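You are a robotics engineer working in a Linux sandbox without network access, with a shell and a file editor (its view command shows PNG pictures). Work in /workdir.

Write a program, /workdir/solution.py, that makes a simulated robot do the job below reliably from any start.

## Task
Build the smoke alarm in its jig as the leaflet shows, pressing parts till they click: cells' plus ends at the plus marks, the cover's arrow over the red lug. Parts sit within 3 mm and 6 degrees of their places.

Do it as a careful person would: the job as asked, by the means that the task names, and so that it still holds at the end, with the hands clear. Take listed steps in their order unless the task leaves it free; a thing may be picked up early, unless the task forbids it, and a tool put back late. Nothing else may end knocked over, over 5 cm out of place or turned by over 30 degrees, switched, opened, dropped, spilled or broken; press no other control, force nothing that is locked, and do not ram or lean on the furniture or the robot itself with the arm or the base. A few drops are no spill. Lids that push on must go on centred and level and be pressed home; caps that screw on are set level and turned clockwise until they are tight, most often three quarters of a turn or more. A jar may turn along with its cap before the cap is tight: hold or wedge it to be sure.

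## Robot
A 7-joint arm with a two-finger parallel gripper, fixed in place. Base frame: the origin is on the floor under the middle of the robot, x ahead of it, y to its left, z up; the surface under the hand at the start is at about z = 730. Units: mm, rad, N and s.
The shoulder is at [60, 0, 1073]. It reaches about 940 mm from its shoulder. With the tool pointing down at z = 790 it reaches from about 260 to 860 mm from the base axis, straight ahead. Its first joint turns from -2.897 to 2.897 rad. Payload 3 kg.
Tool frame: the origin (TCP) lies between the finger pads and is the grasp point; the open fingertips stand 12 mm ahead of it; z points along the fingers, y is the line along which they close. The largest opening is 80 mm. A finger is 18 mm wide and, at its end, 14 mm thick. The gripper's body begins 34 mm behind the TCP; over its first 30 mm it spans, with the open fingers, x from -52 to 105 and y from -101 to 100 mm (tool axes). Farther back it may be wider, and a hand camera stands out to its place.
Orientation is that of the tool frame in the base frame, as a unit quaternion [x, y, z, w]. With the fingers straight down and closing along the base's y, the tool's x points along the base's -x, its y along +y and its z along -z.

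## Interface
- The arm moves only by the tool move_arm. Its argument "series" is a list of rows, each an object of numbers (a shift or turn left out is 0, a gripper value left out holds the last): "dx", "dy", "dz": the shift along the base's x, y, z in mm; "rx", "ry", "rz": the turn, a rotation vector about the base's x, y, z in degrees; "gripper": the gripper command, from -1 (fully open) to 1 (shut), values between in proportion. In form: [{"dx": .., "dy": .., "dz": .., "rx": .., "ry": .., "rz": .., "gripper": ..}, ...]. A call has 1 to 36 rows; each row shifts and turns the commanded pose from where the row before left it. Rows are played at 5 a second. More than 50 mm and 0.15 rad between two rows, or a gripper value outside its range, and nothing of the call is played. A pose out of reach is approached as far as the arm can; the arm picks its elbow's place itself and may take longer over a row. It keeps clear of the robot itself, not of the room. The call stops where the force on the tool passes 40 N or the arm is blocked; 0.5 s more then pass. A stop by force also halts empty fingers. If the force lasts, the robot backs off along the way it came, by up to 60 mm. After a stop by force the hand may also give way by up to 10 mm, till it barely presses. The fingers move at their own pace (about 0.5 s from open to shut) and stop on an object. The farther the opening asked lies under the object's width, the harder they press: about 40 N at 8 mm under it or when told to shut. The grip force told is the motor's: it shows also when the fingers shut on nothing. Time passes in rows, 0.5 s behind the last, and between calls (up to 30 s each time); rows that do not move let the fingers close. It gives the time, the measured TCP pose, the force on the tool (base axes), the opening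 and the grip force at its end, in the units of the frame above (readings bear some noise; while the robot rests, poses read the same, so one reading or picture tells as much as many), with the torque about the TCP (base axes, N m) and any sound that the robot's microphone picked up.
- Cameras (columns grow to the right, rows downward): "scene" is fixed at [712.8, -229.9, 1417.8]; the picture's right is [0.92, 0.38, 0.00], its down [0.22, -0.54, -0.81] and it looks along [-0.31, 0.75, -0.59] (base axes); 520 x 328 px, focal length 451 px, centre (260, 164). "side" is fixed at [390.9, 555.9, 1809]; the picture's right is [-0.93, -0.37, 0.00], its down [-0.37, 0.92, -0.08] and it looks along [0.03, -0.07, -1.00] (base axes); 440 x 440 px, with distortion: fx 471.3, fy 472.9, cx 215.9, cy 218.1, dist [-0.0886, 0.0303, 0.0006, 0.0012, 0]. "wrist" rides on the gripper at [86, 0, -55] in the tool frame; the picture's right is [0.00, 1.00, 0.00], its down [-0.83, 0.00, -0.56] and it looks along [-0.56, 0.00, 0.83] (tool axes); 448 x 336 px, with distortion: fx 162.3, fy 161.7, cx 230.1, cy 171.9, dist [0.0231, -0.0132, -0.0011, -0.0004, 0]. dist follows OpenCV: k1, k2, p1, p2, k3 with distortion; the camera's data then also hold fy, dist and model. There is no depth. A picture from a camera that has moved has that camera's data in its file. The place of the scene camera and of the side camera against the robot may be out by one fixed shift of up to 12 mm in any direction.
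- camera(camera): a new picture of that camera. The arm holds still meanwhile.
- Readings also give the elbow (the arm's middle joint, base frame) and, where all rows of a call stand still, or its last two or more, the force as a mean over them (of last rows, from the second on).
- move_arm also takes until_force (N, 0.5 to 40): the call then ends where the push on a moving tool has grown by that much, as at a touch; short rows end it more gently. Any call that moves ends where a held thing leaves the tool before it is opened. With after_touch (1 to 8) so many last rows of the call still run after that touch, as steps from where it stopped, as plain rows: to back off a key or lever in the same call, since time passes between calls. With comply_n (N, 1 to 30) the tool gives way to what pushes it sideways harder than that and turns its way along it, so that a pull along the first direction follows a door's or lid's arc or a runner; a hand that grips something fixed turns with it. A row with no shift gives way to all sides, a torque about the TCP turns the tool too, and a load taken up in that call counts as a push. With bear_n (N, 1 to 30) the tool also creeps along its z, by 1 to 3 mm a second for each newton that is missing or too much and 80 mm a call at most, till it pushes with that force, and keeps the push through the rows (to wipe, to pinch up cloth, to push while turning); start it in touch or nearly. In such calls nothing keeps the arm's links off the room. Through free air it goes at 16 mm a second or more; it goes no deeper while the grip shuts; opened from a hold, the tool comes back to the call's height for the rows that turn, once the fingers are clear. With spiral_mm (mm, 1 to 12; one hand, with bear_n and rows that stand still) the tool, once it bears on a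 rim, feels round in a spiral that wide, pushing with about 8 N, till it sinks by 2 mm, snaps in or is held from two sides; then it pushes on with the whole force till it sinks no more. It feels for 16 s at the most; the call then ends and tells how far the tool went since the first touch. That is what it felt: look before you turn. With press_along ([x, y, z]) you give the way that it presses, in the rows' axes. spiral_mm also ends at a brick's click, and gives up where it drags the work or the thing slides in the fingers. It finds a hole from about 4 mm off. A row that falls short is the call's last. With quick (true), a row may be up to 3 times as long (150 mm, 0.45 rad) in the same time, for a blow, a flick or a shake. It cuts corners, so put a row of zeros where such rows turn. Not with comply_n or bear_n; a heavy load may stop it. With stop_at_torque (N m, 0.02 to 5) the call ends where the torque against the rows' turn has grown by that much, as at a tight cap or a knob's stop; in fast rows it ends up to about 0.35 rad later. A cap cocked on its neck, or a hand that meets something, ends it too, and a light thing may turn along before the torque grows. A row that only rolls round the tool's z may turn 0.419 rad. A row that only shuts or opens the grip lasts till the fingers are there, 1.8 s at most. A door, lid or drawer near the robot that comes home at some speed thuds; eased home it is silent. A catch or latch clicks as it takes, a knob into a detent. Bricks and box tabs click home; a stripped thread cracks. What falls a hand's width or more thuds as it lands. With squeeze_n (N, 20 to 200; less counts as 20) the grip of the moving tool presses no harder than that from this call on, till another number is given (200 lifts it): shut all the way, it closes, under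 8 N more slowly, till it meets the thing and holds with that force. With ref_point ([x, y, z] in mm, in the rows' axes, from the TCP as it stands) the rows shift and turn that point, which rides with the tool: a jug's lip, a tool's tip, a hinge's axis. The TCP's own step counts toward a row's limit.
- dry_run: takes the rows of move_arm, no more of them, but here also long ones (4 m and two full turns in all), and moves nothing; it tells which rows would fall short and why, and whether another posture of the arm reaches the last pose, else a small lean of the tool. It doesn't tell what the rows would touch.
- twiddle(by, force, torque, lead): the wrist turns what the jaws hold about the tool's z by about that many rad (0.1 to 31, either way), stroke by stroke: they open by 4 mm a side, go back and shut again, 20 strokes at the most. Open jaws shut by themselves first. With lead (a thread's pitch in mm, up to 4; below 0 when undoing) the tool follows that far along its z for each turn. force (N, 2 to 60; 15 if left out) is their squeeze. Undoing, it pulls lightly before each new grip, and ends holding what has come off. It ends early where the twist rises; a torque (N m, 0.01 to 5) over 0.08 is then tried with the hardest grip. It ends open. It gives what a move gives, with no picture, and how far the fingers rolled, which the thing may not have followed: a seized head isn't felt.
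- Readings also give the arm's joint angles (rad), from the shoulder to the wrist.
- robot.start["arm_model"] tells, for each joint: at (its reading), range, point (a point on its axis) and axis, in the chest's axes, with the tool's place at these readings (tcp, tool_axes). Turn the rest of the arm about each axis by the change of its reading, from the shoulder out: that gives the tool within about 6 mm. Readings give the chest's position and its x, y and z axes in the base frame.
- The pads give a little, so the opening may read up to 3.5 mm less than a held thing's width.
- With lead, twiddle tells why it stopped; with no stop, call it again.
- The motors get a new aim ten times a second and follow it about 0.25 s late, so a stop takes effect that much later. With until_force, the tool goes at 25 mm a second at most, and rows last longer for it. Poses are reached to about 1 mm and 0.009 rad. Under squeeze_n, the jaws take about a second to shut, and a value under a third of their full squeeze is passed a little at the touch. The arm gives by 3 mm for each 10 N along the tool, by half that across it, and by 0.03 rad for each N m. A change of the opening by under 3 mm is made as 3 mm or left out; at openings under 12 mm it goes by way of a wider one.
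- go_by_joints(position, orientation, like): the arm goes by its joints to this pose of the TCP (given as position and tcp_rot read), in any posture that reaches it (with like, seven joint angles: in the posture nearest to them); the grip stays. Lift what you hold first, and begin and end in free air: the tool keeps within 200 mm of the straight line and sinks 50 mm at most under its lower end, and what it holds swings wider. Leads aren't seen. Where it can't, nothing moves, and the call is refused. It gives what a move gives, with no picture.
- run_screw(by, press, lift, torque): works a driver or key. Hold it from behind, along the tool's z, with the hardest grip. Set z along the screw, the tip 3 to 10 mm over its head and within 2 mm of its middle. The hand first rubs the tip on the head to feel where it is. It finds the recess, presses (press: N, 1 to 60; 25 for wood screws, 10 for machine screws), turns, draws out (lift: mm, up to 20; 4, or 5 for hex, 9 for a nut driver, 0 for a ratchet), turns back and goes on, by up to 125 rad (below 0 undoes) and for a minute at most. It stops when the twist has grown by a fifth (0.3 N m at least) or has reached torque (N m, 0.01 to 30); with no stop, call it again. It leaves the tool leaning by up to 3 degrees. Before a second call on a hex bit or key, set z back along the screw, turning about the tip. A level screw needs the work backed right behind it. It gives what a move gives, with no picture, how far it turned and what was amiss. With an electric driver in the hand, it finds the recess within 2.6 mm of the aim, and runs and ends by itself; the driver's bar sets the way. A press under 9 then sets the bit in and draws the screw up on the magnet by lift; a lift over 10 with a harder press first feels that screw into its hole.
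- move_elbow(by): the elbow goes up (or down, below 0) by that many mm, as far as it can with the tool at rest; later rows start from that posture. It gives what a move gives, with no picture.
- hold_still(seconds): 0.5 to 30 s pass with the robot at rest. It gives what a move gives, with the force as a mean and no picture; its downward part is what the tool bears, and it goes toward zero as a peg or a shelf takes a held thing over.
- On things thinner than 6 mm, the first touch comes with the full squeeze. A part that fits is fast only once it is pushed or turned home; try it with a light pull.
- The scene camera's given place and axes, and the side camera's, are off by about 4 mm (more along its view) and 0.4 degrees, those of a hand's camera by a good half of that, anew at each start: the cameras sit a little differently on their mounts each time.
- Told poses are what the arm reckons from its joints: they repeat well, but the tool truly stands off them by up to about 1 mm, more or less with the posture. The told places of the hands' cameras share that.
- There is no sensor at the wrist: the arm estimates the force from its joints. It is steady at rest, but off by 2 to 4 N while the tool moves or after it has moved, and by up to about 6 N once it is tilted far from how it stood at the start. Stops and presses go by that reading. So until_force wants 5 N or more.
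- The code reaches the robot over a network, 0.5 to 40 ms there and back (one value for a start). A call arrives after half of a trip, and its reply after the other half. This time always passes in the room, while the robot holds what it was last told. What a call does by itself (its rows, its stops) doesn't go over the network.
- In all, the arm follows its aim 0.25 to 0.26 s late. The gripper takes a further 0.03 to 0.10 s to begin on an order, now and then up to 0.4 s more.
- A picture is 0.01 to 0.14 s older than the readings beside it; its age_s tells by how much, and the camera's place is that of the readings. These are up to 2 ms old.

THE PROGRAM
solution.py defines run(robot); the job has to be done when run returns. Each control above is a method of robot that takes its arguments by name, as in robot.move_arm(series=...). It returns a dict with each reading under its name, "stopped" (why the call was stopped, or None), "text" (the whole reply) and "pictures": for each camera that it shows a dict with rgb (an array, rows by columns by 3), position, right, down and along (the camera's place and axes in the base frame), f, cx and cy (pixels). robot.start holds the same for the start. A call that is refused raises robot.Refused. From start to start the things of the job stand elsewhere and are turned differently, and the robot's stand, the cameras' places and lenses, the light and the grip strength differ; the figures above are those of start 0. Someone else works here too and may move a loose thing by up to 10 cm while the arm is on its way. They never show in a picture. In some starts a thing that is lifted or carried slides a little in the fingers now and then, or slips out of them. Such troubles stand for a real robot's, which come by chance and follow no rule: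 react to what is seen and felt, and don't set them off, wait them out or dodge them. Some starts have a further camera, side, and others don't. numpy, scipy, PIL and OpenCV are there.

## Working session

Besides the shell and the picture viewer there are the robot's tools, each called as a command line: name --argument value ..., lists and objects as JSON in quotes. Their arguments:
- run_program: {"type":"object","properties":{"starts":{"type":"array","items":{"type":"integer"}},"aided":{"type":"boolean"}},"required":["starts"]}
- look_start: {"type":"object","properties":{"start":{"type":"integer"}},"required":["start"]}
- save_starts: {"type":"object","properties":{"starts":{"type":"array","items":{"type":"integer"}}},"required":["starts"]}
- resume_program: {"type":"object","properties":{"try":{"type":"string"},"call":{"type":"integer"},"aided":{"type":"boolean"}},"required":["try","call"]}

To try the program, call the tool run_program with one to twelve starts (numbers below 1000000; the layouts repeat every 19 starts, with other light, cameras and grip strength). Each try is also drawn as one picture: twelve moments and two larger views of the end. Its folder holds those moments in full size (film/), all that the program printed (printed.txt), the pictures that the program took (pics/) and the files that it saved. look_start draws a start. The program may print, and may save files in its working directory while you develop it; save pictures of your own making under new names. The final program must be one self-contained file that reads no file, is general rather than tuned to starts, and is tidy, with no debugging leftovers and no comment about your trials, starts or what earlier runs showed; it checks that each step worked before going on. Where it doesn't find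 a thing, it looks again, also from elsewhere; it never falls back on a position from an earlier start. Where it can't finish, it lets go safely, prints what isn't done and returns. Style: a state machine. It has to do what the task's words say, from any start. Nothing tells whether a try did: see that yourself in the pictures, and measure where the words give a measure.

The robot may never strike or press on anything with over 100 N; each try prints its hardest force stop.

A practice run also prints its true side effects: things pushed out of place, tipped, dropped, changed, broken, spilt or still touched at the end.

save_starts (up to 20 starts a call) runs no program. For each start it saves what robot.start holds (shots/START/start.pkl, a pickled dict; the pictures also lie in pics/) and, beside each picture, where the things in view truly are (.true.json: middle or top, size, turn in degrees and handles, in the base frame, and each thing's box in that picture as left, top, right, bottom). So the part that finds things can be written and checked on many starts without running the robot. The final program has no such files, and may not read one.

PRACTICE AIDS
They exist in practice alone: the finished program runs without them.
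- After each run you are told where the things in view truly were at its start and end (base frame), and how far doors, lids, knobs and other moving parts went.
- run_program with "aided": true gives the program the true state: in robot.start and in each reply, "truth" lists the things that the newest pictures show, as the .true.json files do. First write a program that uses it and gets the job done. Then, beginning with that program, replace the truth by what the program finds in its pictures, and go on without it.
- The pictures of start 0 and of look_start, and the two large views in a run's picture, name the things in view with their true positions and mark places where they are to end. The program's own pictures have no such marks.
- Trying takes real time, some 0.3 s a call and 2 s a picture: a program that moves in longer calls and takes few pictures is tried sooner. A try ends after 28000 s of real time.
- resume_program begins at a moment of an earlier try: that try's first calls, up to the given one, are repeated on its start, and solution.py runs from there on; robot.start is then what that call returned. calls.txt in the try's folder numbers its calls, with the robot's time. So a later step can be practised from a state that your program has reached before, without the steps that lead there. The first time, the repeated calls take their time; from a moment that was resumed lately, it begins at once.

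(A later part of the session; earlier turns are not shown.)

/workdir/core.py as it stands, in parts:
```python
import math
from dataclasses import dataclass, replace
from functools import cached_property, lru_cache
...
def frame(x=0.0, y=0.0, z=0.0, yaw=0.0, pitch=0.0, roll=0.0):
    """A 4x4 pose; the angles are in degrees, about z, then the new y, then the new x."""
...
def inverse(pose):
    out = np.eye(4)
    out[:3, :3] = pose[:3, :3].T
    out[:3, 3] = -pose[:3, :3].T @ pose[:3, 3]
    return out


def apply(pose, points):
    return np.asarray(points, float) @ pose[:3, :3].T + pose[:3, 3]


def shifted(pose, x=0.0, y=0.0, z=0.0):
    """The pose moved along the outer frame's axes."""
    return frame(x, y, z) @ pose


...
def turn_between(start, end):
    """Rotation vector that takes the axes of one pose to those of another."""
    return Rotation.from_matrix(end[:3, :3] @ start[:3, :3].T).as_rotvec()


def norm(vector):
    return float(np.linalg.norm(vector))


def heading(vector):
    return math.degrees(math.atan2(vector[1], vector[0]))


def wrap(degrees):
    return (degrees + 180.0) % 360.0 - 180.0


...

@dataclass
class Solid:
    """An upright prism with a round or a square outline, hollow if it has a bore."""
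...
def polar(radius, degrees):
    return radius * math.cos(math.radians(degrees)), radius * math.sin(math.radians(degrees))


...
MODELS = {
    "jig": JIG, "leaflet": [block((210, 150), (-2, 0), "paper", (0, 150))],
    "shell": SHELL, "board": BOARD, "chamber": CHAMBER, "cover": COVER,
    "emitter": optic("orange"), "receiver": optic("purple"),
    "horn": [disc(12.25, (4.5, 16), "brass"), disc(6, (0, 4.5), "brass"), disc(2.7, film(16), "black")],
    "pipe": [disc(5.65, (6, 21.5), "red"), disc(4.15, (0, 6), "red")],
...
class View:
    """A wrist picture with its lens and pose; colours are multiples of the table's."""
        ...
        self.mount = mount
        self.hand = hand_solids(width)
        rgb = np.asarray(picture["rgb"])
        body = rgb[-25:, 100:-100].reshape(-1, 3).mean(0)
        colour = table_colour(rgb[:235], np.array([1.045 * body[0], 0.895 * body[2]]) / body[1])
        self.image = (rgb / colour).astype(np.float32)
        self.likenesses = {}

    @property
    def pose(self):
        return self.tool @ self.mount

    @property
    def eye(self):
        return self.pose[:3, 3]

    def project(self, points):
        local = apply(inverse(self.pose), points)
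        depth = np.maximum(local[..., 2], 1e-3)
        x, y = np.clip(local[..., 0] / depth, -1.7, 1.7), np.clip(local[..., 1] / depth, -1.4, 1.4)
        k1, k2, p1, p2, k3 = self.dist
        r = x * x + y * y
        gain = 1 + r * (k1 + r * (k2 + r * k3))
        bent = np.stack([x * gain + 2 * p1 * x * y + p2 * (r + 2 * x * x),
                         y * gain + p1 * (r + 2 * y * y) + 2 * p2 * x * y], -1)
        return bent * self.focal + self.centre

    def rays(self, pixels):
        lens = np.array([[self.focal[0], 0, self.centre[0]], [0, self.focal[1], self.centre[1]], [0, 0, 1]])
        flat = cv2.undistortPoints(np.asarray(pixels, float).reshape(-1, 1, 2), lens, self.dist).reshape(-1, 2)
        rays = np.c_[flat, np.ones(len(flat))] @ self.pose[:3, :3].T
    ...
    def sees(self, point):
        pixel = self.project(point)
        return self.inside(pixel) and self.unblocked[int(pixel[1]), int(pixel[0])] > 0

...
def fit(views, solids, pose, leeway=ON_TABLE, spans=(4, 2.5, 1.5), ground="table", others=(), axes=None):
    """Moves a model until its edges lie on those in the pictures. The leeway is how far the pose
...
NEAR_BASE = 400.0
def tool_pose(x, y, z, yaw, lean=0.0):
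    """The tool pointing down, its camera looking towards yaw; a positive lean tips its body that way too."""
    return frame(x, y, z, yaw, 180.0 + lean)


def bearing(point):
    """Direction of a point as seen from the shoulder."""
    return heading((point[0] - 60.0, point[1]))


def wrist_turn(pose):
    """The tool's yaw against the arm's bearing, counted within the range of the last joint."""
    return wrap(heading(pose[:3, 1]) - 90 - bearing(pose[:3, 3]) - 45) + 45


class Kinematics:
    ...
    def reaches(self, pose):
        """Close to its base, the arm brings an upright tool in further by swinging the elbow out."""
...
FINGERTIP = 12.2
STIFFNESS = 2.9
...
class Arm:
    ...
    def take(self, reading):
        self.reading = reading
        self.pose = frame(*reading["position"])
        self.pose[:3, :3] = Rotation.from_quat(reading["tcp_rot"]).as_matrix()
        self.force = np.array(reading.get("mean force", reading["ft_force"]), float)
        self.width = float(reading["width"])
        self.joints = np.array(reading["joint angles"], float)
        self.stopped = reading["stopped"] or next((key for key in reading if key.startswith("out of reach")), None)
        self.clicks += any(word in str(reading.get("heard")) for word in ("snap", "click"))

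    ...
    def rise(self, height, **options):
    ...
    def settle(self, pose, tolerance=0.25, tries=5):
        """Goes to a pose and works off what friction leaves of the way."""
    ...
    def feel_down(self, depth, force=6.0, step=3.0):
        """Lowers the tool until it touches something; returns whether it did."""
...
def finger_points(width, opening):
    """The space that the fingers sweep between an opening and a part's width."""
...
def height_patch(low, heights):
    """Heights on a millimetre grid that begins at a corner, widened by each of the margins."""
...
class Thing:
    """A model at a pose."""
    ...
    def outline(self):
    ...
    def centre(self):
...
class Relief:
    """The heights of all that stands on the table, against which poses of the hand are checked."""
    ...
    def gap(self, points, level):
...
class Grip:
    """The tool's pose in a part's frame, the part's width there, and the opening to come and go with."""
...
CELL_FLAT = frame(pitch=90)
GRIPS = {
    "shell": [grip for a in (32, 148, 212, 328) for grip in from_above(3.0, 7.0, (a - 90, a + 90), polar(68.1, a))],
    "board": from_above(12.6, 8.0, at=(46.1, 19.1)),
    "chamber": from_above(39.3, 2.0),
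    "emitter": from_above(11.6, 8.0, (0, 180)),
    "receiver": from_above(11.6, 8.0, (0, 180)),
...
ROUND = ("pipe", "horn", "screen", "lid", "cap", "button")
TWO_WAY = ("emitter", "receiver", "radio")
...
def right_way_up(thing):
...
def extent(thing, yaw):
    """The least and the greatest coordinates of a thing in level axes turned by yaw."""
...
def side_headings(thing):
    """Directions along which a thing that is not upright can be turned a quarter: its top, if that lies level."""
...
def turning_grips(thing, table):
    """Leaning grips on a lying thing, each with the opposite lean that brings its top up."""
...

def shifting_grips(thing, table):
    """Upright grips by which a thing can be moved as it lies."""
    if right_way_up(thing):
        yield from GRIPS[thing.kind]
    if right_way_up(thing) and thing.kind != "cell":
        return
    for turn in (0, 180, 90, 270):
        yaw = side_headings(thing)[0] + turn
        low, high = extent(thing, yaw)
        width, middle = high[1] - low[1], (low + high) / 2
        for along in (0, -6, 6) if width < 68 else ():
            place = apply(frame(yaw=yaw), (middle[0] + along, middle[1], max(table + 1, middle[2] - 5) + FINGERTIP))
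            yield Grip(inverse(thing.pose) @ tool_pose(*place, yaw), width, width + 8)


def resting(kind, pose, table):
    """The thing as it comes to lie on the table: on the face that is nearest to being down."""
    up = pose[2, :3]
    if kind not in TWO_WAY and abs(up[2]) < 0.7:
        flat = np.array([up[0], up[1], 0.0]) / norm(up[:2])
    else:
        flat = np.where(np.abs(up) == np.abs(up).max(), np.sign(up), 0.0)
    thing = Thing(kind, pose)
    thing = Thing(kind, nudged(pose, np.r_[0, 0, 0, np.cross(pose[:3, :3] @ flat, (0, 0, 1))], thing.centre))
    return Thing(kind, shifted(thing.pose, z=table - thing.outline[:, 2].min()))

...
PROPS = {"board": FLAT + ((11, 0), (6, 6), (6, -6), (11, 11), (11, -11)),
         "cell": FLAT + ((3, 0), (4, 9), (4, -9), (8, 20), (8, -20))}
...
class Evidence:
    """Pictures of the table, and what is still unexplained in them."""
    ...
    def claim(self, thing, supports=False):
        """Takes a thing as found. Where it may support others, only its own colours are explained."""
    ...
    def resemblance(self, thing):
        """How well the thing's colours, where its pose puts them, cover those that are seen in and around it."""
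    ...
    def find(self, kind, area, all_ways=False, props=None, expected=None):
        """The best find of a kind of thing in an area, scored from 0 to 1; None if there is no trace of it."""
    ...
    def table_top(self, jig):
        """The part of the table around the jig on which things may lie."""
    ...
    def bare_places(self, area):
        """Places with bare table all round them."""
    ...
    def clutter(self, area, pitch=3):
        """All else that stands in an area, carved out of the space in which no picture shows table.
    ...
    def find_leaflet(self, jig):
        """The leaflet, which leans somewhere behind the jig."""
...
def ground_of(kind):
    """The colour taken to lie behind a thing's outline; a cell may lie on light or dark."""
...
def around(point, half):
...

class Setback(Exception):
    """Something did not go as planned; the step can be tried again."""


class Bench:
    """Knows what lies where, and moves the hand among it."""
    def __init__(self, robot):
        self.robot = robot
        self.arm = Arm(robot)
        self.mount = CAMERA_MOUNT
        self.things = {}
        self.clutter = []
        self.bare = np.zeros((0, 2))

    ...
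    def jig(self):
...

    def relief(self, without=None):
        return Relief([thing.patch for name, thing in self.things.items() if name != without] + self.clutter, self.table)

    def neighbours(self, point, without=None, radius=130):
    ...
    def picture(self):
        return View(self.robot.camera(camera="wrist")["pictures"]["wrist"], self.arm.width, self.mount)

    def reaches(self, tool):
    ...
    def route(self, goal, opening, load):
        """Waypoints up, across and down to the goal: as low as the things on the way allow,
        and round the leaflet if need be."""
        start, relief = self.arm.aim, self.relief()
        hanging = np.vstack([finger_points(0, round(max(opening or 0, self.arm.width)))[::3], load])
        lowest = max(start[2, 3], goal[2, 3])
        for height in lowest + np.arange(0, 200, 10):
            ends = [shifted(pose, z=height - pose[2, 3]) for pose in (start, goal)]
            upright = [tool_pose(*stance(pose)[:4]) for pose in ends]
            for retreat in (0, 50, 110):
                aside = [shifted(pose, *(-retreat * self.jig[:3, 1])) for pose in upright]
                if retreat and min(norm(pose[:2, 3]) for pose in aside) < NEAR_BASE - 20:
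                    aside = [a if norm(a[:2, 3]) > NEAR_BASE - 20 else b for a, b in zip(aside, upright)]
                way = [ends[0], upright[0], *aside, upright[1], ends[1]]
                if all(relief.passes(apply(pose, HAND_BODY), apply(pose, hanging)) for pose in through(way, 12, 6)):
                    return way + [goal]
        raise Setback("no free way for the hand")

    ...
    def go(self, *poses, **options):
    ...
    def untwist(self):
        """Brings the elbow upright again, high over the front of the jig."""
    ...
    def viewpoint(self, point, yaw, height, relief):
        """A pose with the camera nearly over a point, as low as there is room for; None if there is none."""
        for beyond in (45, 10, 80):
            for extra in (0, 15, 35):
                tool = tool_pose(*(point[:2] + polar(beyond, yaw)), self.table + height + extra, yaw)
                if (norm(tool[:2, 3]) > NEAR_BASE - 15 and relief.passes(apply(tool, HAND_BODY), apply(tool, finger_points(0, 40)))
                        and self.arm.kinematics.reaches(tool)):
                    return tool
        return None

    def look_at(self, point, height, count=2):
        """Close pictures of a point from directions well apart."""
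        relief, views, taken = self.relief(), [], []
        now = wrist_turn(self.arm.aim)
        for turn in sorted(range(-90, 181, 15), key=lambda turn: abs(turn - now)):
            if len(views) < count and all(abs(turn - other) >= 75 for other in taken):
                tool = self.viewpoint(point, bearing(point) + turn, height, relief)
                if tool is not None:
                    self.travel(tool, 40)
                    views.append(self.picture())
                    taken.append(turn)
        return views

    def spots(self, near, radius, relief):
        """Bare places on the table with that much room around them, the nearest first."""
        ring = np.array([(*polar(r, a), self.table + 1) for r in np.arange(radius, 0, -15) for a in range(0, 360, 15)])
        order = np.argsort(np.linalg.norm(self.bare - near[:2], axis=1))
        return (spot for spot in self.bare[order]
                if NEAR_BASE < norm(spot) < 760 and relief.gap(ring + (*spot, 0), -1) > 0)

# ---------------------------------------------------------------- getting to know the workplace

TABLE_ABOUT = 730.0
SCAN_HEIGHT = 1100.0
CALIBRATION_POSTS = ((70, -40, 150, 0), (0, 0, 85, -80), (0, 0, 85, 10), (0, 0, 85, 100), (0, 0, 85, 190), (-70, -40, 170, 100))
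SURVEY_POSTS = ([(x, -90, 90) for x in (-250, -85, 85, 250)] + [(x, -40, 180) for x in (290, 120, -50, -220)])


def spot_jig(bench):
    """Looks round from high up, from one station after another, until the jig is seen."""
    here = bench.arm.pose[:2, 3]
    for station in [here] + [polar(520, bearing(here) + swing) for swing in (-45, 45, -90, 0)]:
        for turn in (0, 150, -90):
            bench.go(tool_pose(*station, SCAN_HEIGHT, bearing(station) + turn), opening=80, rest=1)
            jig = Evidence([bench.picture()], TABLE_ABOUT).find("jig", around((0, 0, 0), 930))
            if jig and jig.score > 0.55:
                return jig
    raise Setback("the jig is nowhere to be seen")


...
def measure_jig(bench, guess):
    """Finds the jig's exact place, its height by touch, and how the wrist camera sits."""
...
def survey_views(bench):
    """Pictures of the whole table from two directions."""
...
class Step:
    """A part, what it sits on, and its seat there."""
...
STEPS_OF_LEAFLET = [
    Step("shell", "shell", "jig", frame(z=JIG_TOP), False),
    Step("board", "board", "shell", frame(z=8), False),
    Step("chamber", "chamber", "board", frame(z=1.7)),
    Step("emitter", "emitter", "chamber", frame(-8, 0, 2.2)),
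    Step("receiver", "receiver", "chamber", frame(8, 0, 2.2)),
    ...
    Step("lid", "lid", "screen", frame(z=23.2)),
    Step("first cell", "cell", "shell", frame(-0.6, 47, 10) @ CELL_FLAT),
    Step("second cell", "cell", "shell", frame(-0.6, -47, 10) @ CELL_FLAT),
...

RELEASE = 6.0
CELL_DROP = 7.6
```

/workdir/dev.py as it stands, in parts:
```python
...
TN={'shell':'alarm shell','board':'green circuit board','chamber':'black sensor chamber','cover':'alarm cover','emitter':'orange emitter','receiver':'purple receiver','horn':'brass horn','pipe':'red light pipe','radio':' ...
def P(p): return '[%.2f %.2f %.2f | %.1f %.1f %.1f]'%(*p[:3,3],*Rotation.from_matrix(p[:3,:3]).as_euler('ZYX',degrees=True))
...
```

View /workdir/tmp/a.png

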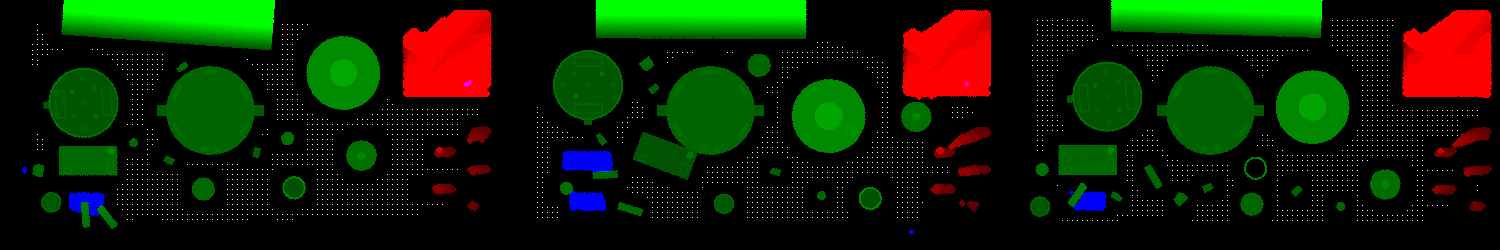

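```bash
cd /workdir && python3 - <<'E'
p='/workdir/src/i_bench.py'; s=open(p).read()
s=s.replace('''        self.clutter = []
''','''        self.seated = set()
        self.clutter = []
        self.trays = {}
''')
s=s.replace('''    def relief(self, without=None):
        return Relief([thing.patch for name, thing in self.things.items() if name != without] + self.clutter, self.table)
''','''    @property
    def loose(self):
        return [name for name in self.things if name not in self.seated and name not in ("jig", "leaflet")]

    def relief(self, without=(), tray=TRAY_RIM):
        patches = [thing.patch for name, thing in self.things.items() if name not in without]
        return Relief(patches + self.clutter + self.trays.get(tray, []), self.table)

    def evidence(self, views, without=()):
        evidence = Evidence(views, self.table)
        for name, thing in self.things.items():
            if name not in without:
                evidence.claim(thing, supports=name == "jig" or name in self.seated)
        return evidence
''')
s=s.replace('''class Setback(''','''TRAY_RIM, TRAY_FLOOR = 11.0, 0.5
CRUISING = 50.0


class Setback(''')
s=s.replace('''        return View(self.robot.camera(camera="wrist")["pictures"]["wrist"], self.arm.width, self.mount)''','''        reading = self.robot.camera(camera="wrist")
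        self.arm.listen(reading)
        return View(reading["pictures"]["wrist"], self.arm.width, self.mount)''')
s=s.replace('''        lowest = max(start[2, 3], goal[2, 3])
''','''        lowest = max(start[2, 3], goal[2, 3], self.table + CRUISING + hanging[:, 2].max() - 1)
''')
s=s.replace("for extra in (0, 15, 35):","for extra in extras:").replace('''        for beyond in (45, 10, 80):
            for extra in extras:
''','''        for extras in ((0, 15, 35), (60, 100)):
            for beyond, extra in itertools.product((45, 10, 80), extras):
''')
a=s.index('    def look_at'); 
s=s[:a]+'''    def look_at(self, point, height, count=2):
        """Close pictures of a point, as low as may be and from directions well apart."""
        relief = self.relief()
        tools = {turn: self.viewpoint(point, bearing(point) + turn, height, relief) for turn in range(-90, 181, 30)}
        turns = [turn for turn in tools if tools[turn] is not None]
        if not turns:
            raise Setback("no room for the camera")
        now = wrist_turn(self.arm.aim)

        def cost(choice):
            apart = min((abs(wrap(a - b)) for a, b in itertools.combinations(choice, 2)), default=0)
            travel = choice[-1] - choice[0] + min(abs(now - choice[0]), abs(now - choice[-1]))
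            return sum(tools[turn][2, 3] for turn in choice) + 0.1 * travel - min(apart, 120)

        choice = min(itertools.combinations(turns, min(count, len(turns))), key=cost)
        views = []
        for turn in choice if abs(now - choice[0]) < abs(now - choice[-1]) else choice[::-1]:
            self.travel(tools[turn], 40)
            views.append(self.picture())
        return views

    def spots(self, near, relief):
        """Bare places on the table with room around them, the nearest first."""
        ring = np.array([(*polar(r, a), self.table + 1) for r in (0, 12, 24) for a in range(0, 360, 20)])
        order = np.argsort(np.linalg.norm(self.bare - near[:2], axis=1))
        return (spot for spot in self.bare[order]
                if NEAR_BASE < norm(spot) < 760 and relief.gap(ring + (*spot, 0), -1) > 0)
'''
open(p,'w').write(s)
p='/workdir/src/a_base.py'; s=open(p).read()
s=s.replace("import math\n","import itertools\nimport math\n",1); open(p,'w').write(s)
p='/workdir/src/e_arm.py'; s=open(p).read()
s=s.replace('''        self.clicks += any(''','''        self.listen(reading)

    def listen(self, reading):
        self.clicks += any(''')
open(p,'w').write(s)
p='/workdir/src/g_grips.py'; s=open(p).read()
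a=s.index('def shifting_grips'); b=s.index('def resting')
s=s[:a]+'''def upright_grips(thing, table):
    if right_way_up(thing):
        yield from GRIPS[thing.kind]
    if right_way_up(thing) and thing.kind != "cell":
        return
    for turn in (0, 180, 90, 270):
        yaw = side_headings(thing)[0] + turn
        low, high = extent(thing, yaw)
        width, middle = high[1] - low[1], (low + high) / 2
        for along in (0, -6, 6) if width < 68 else ():
            place = apply(frame(yaw=yaw), (middle[0] + along, middle[1], max(table + 1.5, middle[2] - 5) + FINGERTIP))
            yield Grip(inverse(thing.pose) @ tool_pose(*place, yaw), width, width + 8)


def shifting_grips(thing, table, lean):
    """Grips, with the tool upright or leaning, by which a thing can be moved as it lies."""
    sink = FINGERTIP * (math.cos(math.radians(lean)) - 1) + 9 * abs(math.sin(math.radians(lean)))
    for grip in upright_grips(thing, table):
        yield replace(grip, tool=grip.tool @ frame(z=-sink, pitch=lean))


'''+s[b:]
open(p,'w').write(s)
p='/workdir/src/j_survey.py'; s=open(p).read()
s+='''

def survey(bench):
    """Finds all loose parts, the leaflet, and whatever else stands on the table."""
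    evidence = bench.evidence(survey_views(bench), without=bench.loose + ["leaflet"])
    things = {name: thing for name, thing in bench.things.items() if name == "jig" or name in bench.seated}
    area = evidence.table_top(bench.jig)
    for name in ("leaflet",) + LARGEST_FIRST:
        if name not in things:
            found = evidence.find_leaflet(bench.jig) if name == "leaflet" else evidence.find(kind_of(name), area, True)
            if found and found.score > 0.3:
                things[name] = found
                evidence.claim(found)
    corner, heights, trays = evidence.clutter(area)
    bench.things, bench.bare = things, evidence.bare_places(area)
    bench.clutter = [height_patch(corner, heights)]
    bench.trays = {height: [height_patch(corner, trays * (bench.table + height))] for height in (TRAY_RIM, TRAY_FLOOR)}
'''
s=s.replace('''

def spot_jig''','''LARGEST_FIRST = ("cover", "shell", "board", "cap", "chamber", "lid", "screen", "horn", "first cell", "second cell",
                 "radio", "emitter", "receiver", "pipe", "button")


def kind_of(name):
    return name.split()[-1]


def spot_jig''',1)
open(p,'w').write(s)

p='/workdir/src/k_job.py'; s=open(p).read()
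s=s.replace("frame(z=1.7)),\n    Step(\"lid\"","frame(z=1.7), False),\n    Step(\"lid\"").replace('Step("screen", "screen", "board", frame(z=1.7), False)','Step("screen", "screen", "chamber", frame(), False)').replace("@ CELL_FLAT),","@ CELL_FLAT, False),")
a=s.index('@dataclass\nclass Plan')
s=s[:a]+'''RELEASE = 6.0
CELL_DROP = 7.6


@dataclass
class Plan:
    """How to take a part; with a lean it is set down on the table, without it goes to its seat."""
    grip: Grip
    lean: float = None


def strain(tool):
    return abs(wrist_turn(tool) - 45)


class Planner:
    """Chooses grips and places for which the hand has room and the arm has reach."""

    def __init__(self, bench, step, without, tray=TRAY_RIM):
        self.bench, self.step = bench, step
        self.relief = bench.relief(without, tray)

    def seatings(self, held, grip):
        """The tool's poses that put a held part on its seat, the roomiest first, each with its room."""
        kind = self.step.kind
        seat = self.bench.things[self.step.base].pose @ self.step.seat
        turns = range(0, 360, 15) if kind in ROUND else (0, 180) if kind in TWO_WAY else (0,)
        tools = [seat @ frame(yaw=turn) @ inverse(held) for turn in turns]
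        drop = CELL_DROP if kind == "cell" else 0.0
        rated = [(self.relief.room(shifted(tool, z=drop), grip.width, grip.width + RELEASE), tool) for tool in tools]
        return sorted([pair for pair in rated if pair[0]], key=lambda pair: (-min(pair[0], 7), strain(pair[1])))

    def seating(self, held, grip):
        return next((pair for pair in self.seatings(held, grip) if self.bench.reaches(pair[1])), (0, None))

    def takings(self, thing, grips):
        """The grips that can be had on a thing, the roomiest first, each with its room."""
        rated = [(self.relief.room(thing.pose @ grip.tool, grip.width, grip.opening), grip) for grip in grips]
        rated.sort(key=lambda pair: (-min(pair[0], 7), strain(thing.pose @ pair[1].tool)))
        return ((room, grip) for room, grip in rated if room and self.bench.reaches(thing.pose @ grip.tool))

    def direct(self, thing):
        best, most = None, 0
        for room, grip in self.takings(thing, GRIPS[thing.kind]):
            if min(room, 4) <= most:
                break
            room = min(room, self.seating(inverse(grip.tool), grip)[0], 4)
            if room > most:
                best, most = Plan(grip), room
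        return best

    def turning(self, thing):
        options = list(turning_grips(thing, self.bench.table))
        for room, grip in self.takings(thing, [grip for grip, _ in options]):
            if room >= 2:
                return Plan(grip, next(lean for other, lean in options if other is grip))
        return None

    def onward(self, thing):
        """A plan that brings the step's part nearer to its seat from where it lies, if there is one."""
        return self.direct(thing) if right_way_up(thing) else self.turning(thing)

    def shifting(self, thing):
        """A plan that only moves a thing elsewhere."""
        for lean in (0, 30, -25):
            for _, grip in self.takings(thing, list(shifting_grips(thing, self.bench.table, lean))):
                return Plan(grip, lean)
        return None

    def parking(self, kind, held, plan, near, avoid):
        """The tool's pose that sets a held part down on a free place, away from some points.
        If it is the step's own part, the work can go on from there."""
        table, upright = self.bench.table, tool_pose(0, 0, 0, 0, plan.lean)
        if abs(wrap(heading((upright @ held)[:3, 2]))) >= 0 and kind in PROPS:
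            upright = resting(kind, upright @ held, table).pose @ inverse(held)
        shape = Thing(kind, upright @ held)
        foot = np.r_[shape.centre[:2], shape.outline[:, 2].min()]
        spots = (spot for spot in self.bench.spots(near, self.relief) if all(norm(spot - point[:2]) > 90 for point in avoid))
        for spot in itertools.islice(spots, 0, None, 3):
            for turn in sorted(range(-90, 196, 15), key=lambda turn: abs(turn - (110 if plan.lean < 0 else 45))):
                move = frame(*spot, table, bearing(spot) + turn) @ frame(*-foot)
                tool = move @ upright
                if (self.relief.gap(apply(move, shape.outline), -1) > -1
                        and self.relief.room(tool, plan.grip.width, plan.grip.opening) >= 7 and self.bench.reaches(tool)
                        and (kind != self.step.kind or self.onward(resting(kind, tool @ held, table)))):
                    return tool
        raise Setback("no free place on the table")
'''
s=s.replace('if abs(wrap(heading((upright @ held)[:3, 2]))) >= 0 and kind in PROPS:','if kind in PROPS:')
open(p,'w').write(s)
E
cat > src/l_machine.py <<'E'

# ---------------------------------------------------------------- the state machine

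SURE = 0.52
MOST_TURNS = 16
IN_SOCKET = 2.7
PIPE_TOP, CAPACITOR_TOP = (-40.2, -20.5, 23.2), (46.1, 19.1, 22.3)
HOPS = [polar(radius, angle) for radius, first, pitch in ((0.8, 0, 60), (1.6, 22, 45), (2.4, 0, 36)) for angle in range(first, 360, pitch)]


def tilt_of(pose):
    return math.degrees(math.acos(np.clip(pose[2, 2], -1, 1)))


def is_large(thing):
    return np.ptp(thing.outline, axis=0).max() > 90


class Job:
    """Each state is a method that does its work, checks it, and returns the next state."""

    def __init__(self, robot):
        self.bench = Bench(robot)
        self.arm = self.bench.arm
        self.todo = list(STEPS_OF_LEAFLET)
        self.offsets = {}
        self.begin_step()

    def begin_step(self):
        self.turns = 0
        self.subject = self.step and self.step.name
        self.plan = self.held = None
        self.fresh = self.uncovered = False
        self.bad_spots = []

    @property
    def step(self):
        return self.todo[0] if self.todo else None

    @property
    def kind(self):
        return kind_of(self.subject)

    @property
    def seat(self):
        return self.bench.things[self.step.base].pose @ self.step.seat

    def run(self):
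        state = self.prepare
        while state:
            try:
                state = state()
            except (Setback, self.bench.robot.Refused) as trouble:
                print(f"{self.subject}: {trouble}")
                self.turns += 1
                state = None if state == self.finish else self.recover if self.turns < MOST_TURNS else self.finish
        for step in self.todo:
            print(f"not done: {step.name}")

    # ---- finding

    def prepare(self):
        measure_jig(self.bench, spot_jig(self.bench))
        return self.survey

    def survey(self):
        survey(self.bench)
        self.subject, self.fresh = self.step.name, True
        return self.locate

    def locate(self):
        """Looks closely at the part that is to be taken, and at what lies next to it."""
        bench, name = self.bench, self.subject
        self.turns += 1
        if self.turns > MOST_TURNS:
            return self.finish
        if name not in bench.things:
            return self.search if self.fresh else self.survey
        if abs(self.arm.joints[2]) > 0.9:
            bench.untwist()
        thing = bench.things[name]
        height = max(62, thing.outline[:, 2].max() - bench.table + 30) + 35 * is_large(thing)
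        views = bench.look_at(thing.centre, height, 3 if self.kind in ("shell", "board", "cell") else 2)
        evidence = bench.evidence(views, without=[name])
        found = evidence.find(self.kind, around(thing.centre, 30), True, expected=thing.pose)
        if found.score < SURE:
            del bench.things[name]
            return self.locate
        bench.things[name] = found
        if norm(found.centre - thing.centre) > 15:
            return self.locate
        if not self.neighbours_unmoved(views) and not self.fresh:
            return self.survey
        return self.choose

    def neighbours_unmoved(self, views):
        bench = self.bench
        for name in bench.loose:
            thing = bench.things[name]
            near = norm(thing.centre - bench.things[self.subject].centre) < 130
            if name != self.subject and near and any(view.sees(thing.centre) for view in views):
                if bench.evidence(views, without=[name]).resemblance(thing) < 0.25:
                    return False
        return True

    def search(self):
        """Looks for a missing part from low down, all over the table."""
        bench = self.bench
        for x, y in ((0, 0), (-150, -150), (-290, -150), (-290, 30), (150, -150), (290, -150), (290, 0), (-150, 60), (150, 60)):
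            point = apply(bench.jig, (x, y, 0))
            point[:2] *= np.clip(norm(point[:2]), NEAR_BASE, 760) / norm(point[:2])
            found = bench.evidence(bench.look_at(point, 130, 3)).find(self.kind, around(point, 120), True)
            if found and found.score > SURE and all(norm(found.centre - spot) > 10 for spot in self.bad_spots):
                bench.things[self.subject] = found
                return self.locate
        raise Setback("it is nowhere to be seen")

    # ---- deciding

    def choose(self):
        """Decides how to take the part, or which neighbour has to make way first."""
        bench, name = self.bench, self.subject
        thing, own = bench.things[name], name == self.step.name
        if own:
            for other in bench.loose:
                if other != name and np.linalg.norm(bench.things[other].outline[:, :2] - bench.jig[:2, 3], axis=1).min() < 76:
                    self.subject = other
                    return self.locate

        def plan_without(*names):
            for tray in (TRAY_RIM, TRAY_FLOOR):
                planner = Planner(bench, self.step, (name, *names), tray)
                plan = own and planner.onward(thing) or planner.shifting(thing)
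                if plan:
                    return plan
            return None

        self.plan = plan_without()
        if self.plan:
            return self.pick
        others = sorted((other for other in bench.loose if other != name),
                        key=lambda other: np.linalg.norm(bench.things[other].outline - thing.centre, axis=1).min())[:3]
        for names in [(other,) for other in others] + [others]:
            if names and plan_without(*names):
                self.subject = names[0]
                return self.locate
        raise Setback("there is no room to take it")

    # ---- taking and putting down

    def fit_in_view(self, view, pose, leeway):
        return fit([view], MODELS[self.kind], pose, leeway, (2.5, 1.5), ground_of(self.kind),
                   self.bench.neighbours(pose[:3, 3], self.subject), view.tool[:3, :3])

    def holding(self):
        return max(1.5, self.plan.grip.width - 5) < self.arm.width < self.plan.grip.width + 3

    def pick(self):
        bench, arm, grip = self.bench, self.arm, self.plan.grip
        thing = bench.things[self.subject]
        tool = thing.pose @ grip.tool
        above = max(12, thing.outline[:, 2].max() + 8 - apply(tool, finger_points(grip.width, grip.opening))[:, 2].min())
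        self.fresh = False
        bench.travel(shifted(tool, z=above), grip.opening)
        arm.settle(shifted(tool, z=above))
        view = bench.picture()
        if view.sees(thing.centre) and bench.evidence([view], [self.subject]).resemblance(thing) < 0.3:
            raise Setback("it has moved")
        arm.feel_down(above, 8, 5)
        if arm.pose[2, 3] > tool[2, 3] + 4:
            raise Setback("the fingers met something on the way down")
        arm.grip(0)
        if not self.holding():
            raise Setback("the fingers did not close on it")
        slack = 0.4 + 0.02 * norm(thing.centre - tool[:3, 3])
        pose = self.centred(thing.pose)
        view = bench.picture()
        seen, score = self.fit_in_view(view, pose, (slack, slack + 0.4, 0.7, 1, 1, 2))
        self.held = inverse(view.tool) @ (seen if score > 0.4 else pose)
        self.uncovered |= thing.outline[:, 2].max() > resting(self.kind, thing.pose, bench.table).outline[:, 2].max() + 2
        del bench.things[self.subject]
        bench.go(shifted(arm.aim, z=20), step=8)
        return self.insert if self.plan.lean is None else self.park

    def centred(self, pose):
        """Where the closing fingers bring a part: midway between them."""
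        off = (inverse(self.arm.pose) @ pose @ self.plan.grip.tool)[1, 3]
        return shifted(pose, *(-off * self.arm.pose[:3, 1]))

    def check_hold(self):
        """Sees whether the part is still in the fingers, and how it sits there now."""
        if not self.holding():
            raise Setback("it slipped out of the fingers")
        view = self.bench.picture()
        seen, score = self.fit_in_view(view, view.tool @ self.held, (0.2, 0.3, 1.5, 2, 3, 1))
        change = Thing(self.kind, seen).outline - Thing(self.kind, view.tool @ self.held).outline
        if score > 0.45 and np.linalg.norm(change, axis=1).max() > 1.0:
            self.held = inverse(view.tool) @ seen

    def park(self):
        """Sets the part down on a free place."""
        bench, arm = self.bench, self.arm
        avoid = self.bad_spots + [bench.things[name].centre for name in bench.loose if name == self.step.name]
        planner = Planner(bench, self.step, ())
        tool = planner.parking(self.kind, self.held, self.plan, arm.pose[:3, 3], avoid)
        bench.travel(shifted(tool, z=25), load=Thing(self.kind, self.held).outline)
        self.check_hold()
        height = Thing(self.kind, arm.pose @ self.held).outline[:, 2].min() - bench.table
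        if not arm.feel_down(height - 3, 8, 5):
            arm.feel_down(7, 5, 1)
        if not self.holding():
            raise Setback("it slipped out of the fingers")
        if Thing(self.kind, arm.pose @ self.held).outline[:, 2].min() > bench.table + 4:
            self.bad_spots.append(tool[:3, 3])
            raise Setback("something lies where it was to go")
        bench.things[self.subject] = resting(self.kind, arm.pose @ self.held, bench.table)
        self.release(self.plan.grip.opening)
        self.subject = self.step.name
        return self.locate

    def release(self, opening):
        self.held = None
        self.arm.grip(opening)
        self.bench.go(shifted(self.arm.aim, z=25), step=8)

    # ---- seating

    def insert(self):
        """Brings the part over its seat and lowers it in, feeling round if it lands on a rim."""
        bench, arm, grip = self.bench, self.arm, self.plan.grip
        planner = Planner(bench, self.step, ())
        tool = planner.seating(self.held, grip)[1]
        if tool is None:
            raise Setback("there is no room at its seat")
        load = Thing(self.kind, self.held).outline
        entry = max(CELL_DROP * (self.kind == "cell"), -planner.relief.gap(apply(tool, load), 2))
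        bench.travel(shifted(tool, z=entry + 12), load=load)
        before = self.held
        self.check_hold()
        tool = tool @ before @ inverse(self.held)
        self.clicks = arm.clicks
        arm.settle(shifted(tool, z=entry + 3))
        if self.kind == "cell":
            arm.feel_down(arm.aim[2, 3] - tool[2, 3] - CELL_DROP, 6, 2)
        elif not self.lower(tool):
            raise Setback("it does not go into its seat")
        elif self.step.clicks and self.kind != "pipe":
            self.push(21)
        if not self.holding():
            raise Setback("it slipped out of the fingers")
        bench.things[self.subject] = Thing(self.kind, tool @ self.held)
        bench.seated.add(self.subject)
        self.release(grip.width + RELEASE)
        return self.verify if arm.clicks > self.clicks else self.press

    def lower(self, tool):
        """Lowers a held part until it is in its socket; after a miss it is tried at places around."""
        arm = self.arm
        short = 1.5 if self.kind == "pipe" else -3.0
        for hop in [(0, 0)] + HOPS:
            if any(hop):
                arm.settle(shifted(tool, *hop, arm.pose[2, 3] - tool[2, 3] + 2), tries=2)
            arm.feel_down(arm.aim[2, 3] - tool[2, 3] - short, 6, 2)
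            if arm.clicks > self.clicks or arm.pose[2, 3] - tool[2, 3] < IN_SOCKET:
                return True
            if not self.holding():
                break
        return False

    def push(self, force):
        """Presses down until a click is heard or the force is reached, then eases off."""
        arm = self.arm
        for _ in range(14):
            if arm.clicks > self.clicks or arm.force[2] > force - 2:
                break
            if not arm.rise(-float(np.clip((force - arm.force[2]) / STIFFNESS, 1.0, 2.0)), rest=2):
                break
        arm.move(shifted(arm.aim, z=arm.pose[2, 3] - arm.aim[2, 3]), rest=1)

    def pressing_pose(self):
        """The tool's pose and opening with the fingertips on the seated part's top."""
        bench = self.bench
        thing = bench.things[self.subject]
        relief = bench.relief([self.subject])
        if self.kind == "pipe":
            pipe, capacitor = apply(bench.things["board"].pose, (PIPE_TOP, CAPACITOR_TOP))
            roll = math.degrees(math.asin((pipe[2] + 1.2 - capacitor[2]) / norm(pipe - capacitor)))
            middle = (pipe + capacitor) / 2 + (0, 0, 0.6 + FINGERTIP)
            tools = [tool_pose(*middle, heading(pipe - capacitor) - side * 90) @ frame(roll=-side * roll) for side in (1, -1)]
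            return min(tools, key=strain), 80
        opening = 32 if self.kind == "screen" else 0
        top = (*thing.centre[:2], thing.outline[:, 2].max() + FINGERTIP)
        tools = [tool_pose(*top, heading(bench.jig[:3, 0]) + turn) for turn in range(0, 360, 30)]
        return min((tool for tool in tools if bench.reaches(tool)),
                   key=lambda tool: (-min(relief.room(shifted(tool, z=-1), opening, opening), 4), strain(tool))), opening

    def press(self):
        """Feels the part's top with the fingertips and presses it home."""
        bench, arm = self.bench, self.arm
        if self.kind in ("shell", "board"):
            return self.verify
        tool, opening = self.pressing_pose()
        bench.travel(shifted(tool, z=30), opening)
        arm.settle(shifted(tool, z=10), 0.5)
        arm.feel_down(14, 6, 2)
        proud = arm.pose[2, 3] - tool[2, 3]
        if -2.5 < proud < 4.5 and (self.step.clicks or proud > 0.8):
            self.push(38 if self.step.clicks else 25)
        bench.go(shifted(arm.aim, z=25), step=8)
        return self.verify

    def verify(self):
        """Looks at the work: the part must lie at its seat, and have clicked if it is of a kind that does."""
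        bench, step = self.bench, self.step
        top = max(bench.things[name].outline[:, 2].max() for name in bench.seated)
        views = bench.look_at(bench.jig[:3, 3], top - bench.table + 45)
        self.offsets[step.name] = inverse(bench.things[step.base].pose) @ bench.things[step.name].pose
        self.refit(views)
        thing = bench.things[step.name]
        seen, score = fit(views, thing.solids, thing.pose, (2, 2, 1.5, 2, 2, 3), ground=ground_of(step.kind),
                          others=bench.neighbours(thing.centre, step.name))
        off = Thing(step.kind, seen).centre - Thing(step.kind, self.seat).centre
        lean = math.degrees(math.acos(np.clip(seen[:3, 2] @ self.seat[:3, 2], -1, 1)))
        in_place = score > 0.35 and norm(off[:2]) < 2.5 and off[2] < 3 and lean < 5
        if self.arm.clicks > self.clicks or in_place and not step.clicks:
            print(f"{step.name}: seated")
            self.todo.pop(0)
            uncovered = self.uncovered
            self.begin_step()
            return self.finish if not self.todo else self.survey if uncovered else self.locate
        self.turns += 3
        if in_place and self.turns < MOST_TURNS:
            return self.press
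        bench.seated.remove(step.name)
        raise Setback("it is not in its seat")

    def refit(self, views):
        """Follows the small shifts of the parts that carry others."""
        bench = self.bench
        bases = {step.base for step in self.todo}
        for step in STEPS_OF_LEAFLET:
            if step.name in bench.seated:
                base = bench.things[step.base].pose
                pose = base @ self.offsets[step.name]
                if step.name in bases:
                    seen, score = fit(views, MODELS[step.kind], pose, (1.5, 1.5, 0, 0, 0, 2), (3, 2, 1.5),
                                      others=bench.neighbours(pose[:3, 3], step.name))
                    pose = seen if score > 0.45 else pose
                self.offsets[step.name] = inverse(base) @ pose
                bench.things[step.name] = Thing(step.kind, pose)

    # ---- after trouble, and at the end

    def recover(self):
        """Gets the hand free and empty, and starts the step afresh."""
        arm = self.arm
        if "jig" not in self.bench.things:
            arm.rise(max(0.0, SCAN_HEIGHT - arm.aim[2, 3]))
            return self.prepare
        if self.held is not None and self.holding():
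            self.bench.go(shifted(arm.aim, z=25), step=8)
            self.plan.lean = self.plan.lean or 0.0
            return self.park
        self.release(min(80.0, arm.width + RELEASE))
        return self.survey

    def finish(self):
        """Lets go of anything still held, where it is borne, and takes the hand away."""
        arm = self.arm
        if self.held is not None and self.holding():
            arm.feel_down(arm.aim[2, 3] - self.bench.table, 6, 5)
            arm.grip(min(80.0, arm.width + RELEASE))
        arm.rise(max(0.0, 950 - arm.aim[2, 3]), step=15)
        return None


def run(robot):
    Job(robot).run()
E
cat > harness.py <<'E'
import sys; sys.path.insert(0,'/workdir')
import warnings; warnings.filterwarnings("ignore")
import core,time,traceback,pickle
from core import *
from dev import TN,P
class Spy:
    def __init__(s,r):
        s.r=r; s.start=r.start; s.Refused=r.Refused; s.n=0; s.pics=0; s.truth=[]; s.f=open('log.txt','w'); s.t=0; s.views=[]
    def log(s,*x): print('%d'%s.n,*x,file=s.f,flush=True)
    def __getattr__(s,k):
        f=getattr(s.r,k)
        def g(**kw):
            s.n+=1; r=f(**kw); s.t=r.get('time',s.t)
            if k=='camera': s.pics+=1; s.truth=r.get('truth',[])
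            st=r.get('stopped') or next((x for x in r if x.startswith('out of reach')),None)
            if r.get('heard'): s.log('    heard',r['heard'],'F',r.get('ft_force'))
            if st and not ('until_force' in kw and 'left' not in st and 'block' not in st): s.log('    STOP',st[:110],r.get('ft_force'),'w',r.get('width'))
            return r
        return g
def off(spy,kind,pose):
    t=Thing(kind,pose); U=[u for u in spy.truth if u['name']==TN.get(kind)]
    if not U: return ''
    u=min(U,key=lambda u:norm(np.array(u['centre'])-t.centre)); return 'truth d%s yaw %s tilt %s z%s'%(np.round(np.array(u['centre'])-t.centre,1),u['yaw'],u['tilt'],u['foot_top_z'])
def run(robot,tweak=None,state=None):
    spy=Spy(robot); job=core.Job(spy); L=spy.log; a=job.arm; b=job.bench
    def wrapm(obj,name,after=None,before=None):
        f=getattr(obj,name)
        def g(*x,**k):
            if before: before(*x,**k)
            r=f(*x,**k)
            if after: after(r,*x,**k)
            return r
        g.__name__=name; setattr(obj,name,g)
    def dump(n):
        pickle.dump(dict(things={k:(t.kind,t.pose,t.score) for k,t in b.things.items()},mount=b.mount,seated=b.seated,offsets=job.offsets,todo=len(job.todo)),open(f'st{spy.n}.pkl','wb'))
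    for n in 'prepare survey locate search choose pick park insert press verify recover finish'.split():
        def bef(n=n):
            L(n.upper(),job.subject,'t%.0f p%d q3 %.1f'%(spy.t,spy.pics,a.joints[2]))
            if n in('locate','survey'): dump(n)
        wrapm(job,n,before=bef)
    wrapm(job,'survey',lambda r:L('  ',' '.join('%s %.2f'%(k,t.score) for k,t in b.things.items() if t.score<.6),'missing',[k for k in LARGEST_FIRST if k not in b.things]))
    wrapm(job,'locate',lambda r:job.subject in b.things and L('  ',P(b.things[job.subject].pose),'%.2f'%b.things[job.subject].score,off(spy,job.kind,b.things[job.subject].pose)))
    wrapm(job,'choose',lambda r:job.plan and L('   lean',job.plan.lean,'w',round(job.plan.grip.width,1)))
    def fiv(r,v,p,lee):
        d=(inverse(v.tool)@r[0])-(inverse(v.tool)@p); L('   hand %.2f'%r[1],np.round(d[:3,3],1),np.round(np.degrees(v.tool[:3,:3].T@turn_between(p,r[0])),1),'w',a.width,off(spy,job.kind,r[0]))
    wrapm(job,'fit_in_view',fiv)
    ref=[0]
    def setref(t): ref[0]=t[2,3]
    wrapm(job,'lower',before=setref); wrapm(job,'pressing_pose',lambda r:setref(r[0]))
    wrapm(a,'feel_down',lambda r,*x:L('   feel',r,'z %.1f dz %.1f'%(a.pose[2,3],a.pose[2,3]-ref[0]),'F',a.force.round(0)))
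    wrapm(job,'push',lambda r,f:L('   pushed',f,'dz %.1f'%(a.pose[2,3]-ref[0])))
    f0=core.fit
    def fit2(*x,**k):
        r=f0(*x,**k); who=sys._getframe(1)
        if who.f_code.co_name in('verify','refit'):
            st=who.f_locals['step']; L('  ',who.f_code.co_name,st.name,'%.2f'%r[1],P(inverse(b.things[st.base].pose@st.seat)@r[0]),off(spy,st.kind,r[0]) if who.f_code.co_name=='verify' else '')
        return r
    core.fit=fit2; core.print=lambda *x:L('>>',*x)
    if state:
        S=pickle.load(open(state,'rb')); b.things={k:Thing(*v) for k,v in S['things'].items()}; b.mount=S['mount']; b.seated=S['seated']; job.offsets=S['offsets']; job.todo=job.todo[-S['todo']:]; job.begin_step(); job.prepare=lambda:job.survey
    if tweak: tweak(job,spy)
    try: job.run()
    except Exception: L(traceback.format_exc()); print('CRASH')
    print('left',len(job.todo))
E
python3 build.py && printf "import sys; sys.path.insert(0,'/workdir')\nfrom harness import run\n" > solution.py && python3 -c "import harness"
```

```text
(no output)
```

run_program --starts '[19]' --aided true

```text
start 19: the program ran to its end; ended at 1528 s after 827 calls; force stops 0; side effects: none; picture: runs/026_start19/film.png
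truly, at the start (base frame, mm): alarm shell middle [305.0, 734.0, 738.0], turned -50.0 degrees; green circuit board middle [236.0, 602.0, 751.0], turned -32.0 degrees; insect screen middle [418.0, 370.0, 743.0], turned -153.0 degrees; black sensor chamber middle [418.0, 656.0, 735.0], turned -132.0 degrees; orange emitter middle [549.0, 446.0, 734.0], turned -132.0 degrees; purple receiver middle [580.0, 290.0, 734.0], turned 63.0 degrees; brass horn middle [459.0, 310.0, 738.0], turned 171.0 degrees; blue radio module middle [368.0, 332.0, 736.0], turned 152.0 degrees; red light pipe middle [458.0, 421.0, 736.0], turned -145.0 degrees; grey chamber lid middle [307.0, 509.0, 736.0], turned 129.0 degrees; purple cell middle [88.0, 638.0, 737.0], turned 143.0 degrees; purple cell middle [147.0, 527.0, 737.0], turned 156.0 degrees; alarm cover middle [682.0, 364.0, 752.0], turned 59.0 degrees; teal test button middle [512.0, 407.0, 736.0], turned 26.0 degrees; yellow dust cap middle [345.0, 431.0, 744.0], turned -58.0 degrees; blue plug middle [652.0, 102.0, 737.0], turned 45.0 degrees
truly, at the end (base frame, mm): alarm shell middle [443.0, 527.0, 748.0], turned -45.0 degrees; green circuit board middle [447.0, 531.0, 757.0], turned -45.0 degrees; insect screen middle [446.0, 531.0, 763.0], turned -140.0 degrees; black sensor chamber middle [447.0, 531.0, 755.0], turned -45.0 degrees; orange emitter middle [441.0, 536.0, 761.0], turned 136.0 degrees; purple receiver middle [452.0, 525.0, 761.0], turned -46.0 degrees; brass horn middle [419.0, 564.0, 758.0], turned 177.0 degrees; blue radio module middle [470.0, 491.0, 760.0], turned 134.0 degrees; red light pipe middle [404.0, 545.0, 761.0], turned 32.0 degrees; grey chamber lid middle [446.0, 531.0, 779.0], turned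 123.0 degrees; purple cell middle [412.0, 497.0, 750.0], turned -45.0 degrees; purple cell middle [479.0, 564.0, 750.0], turned -46.0 degrees; alarm cover middle [446.0, 530.0, 769.0], turned -47.0 degrees; teal test button middle [463.0, 483.0, 783.0], turned 24.0 degrees; yellow dust cap middle [345.0, 432.0, 744.0], turned -57.0 degrees; leaflet middle [621.0, 706.0, 863.0], turned -45.0 degrees
left 1
```

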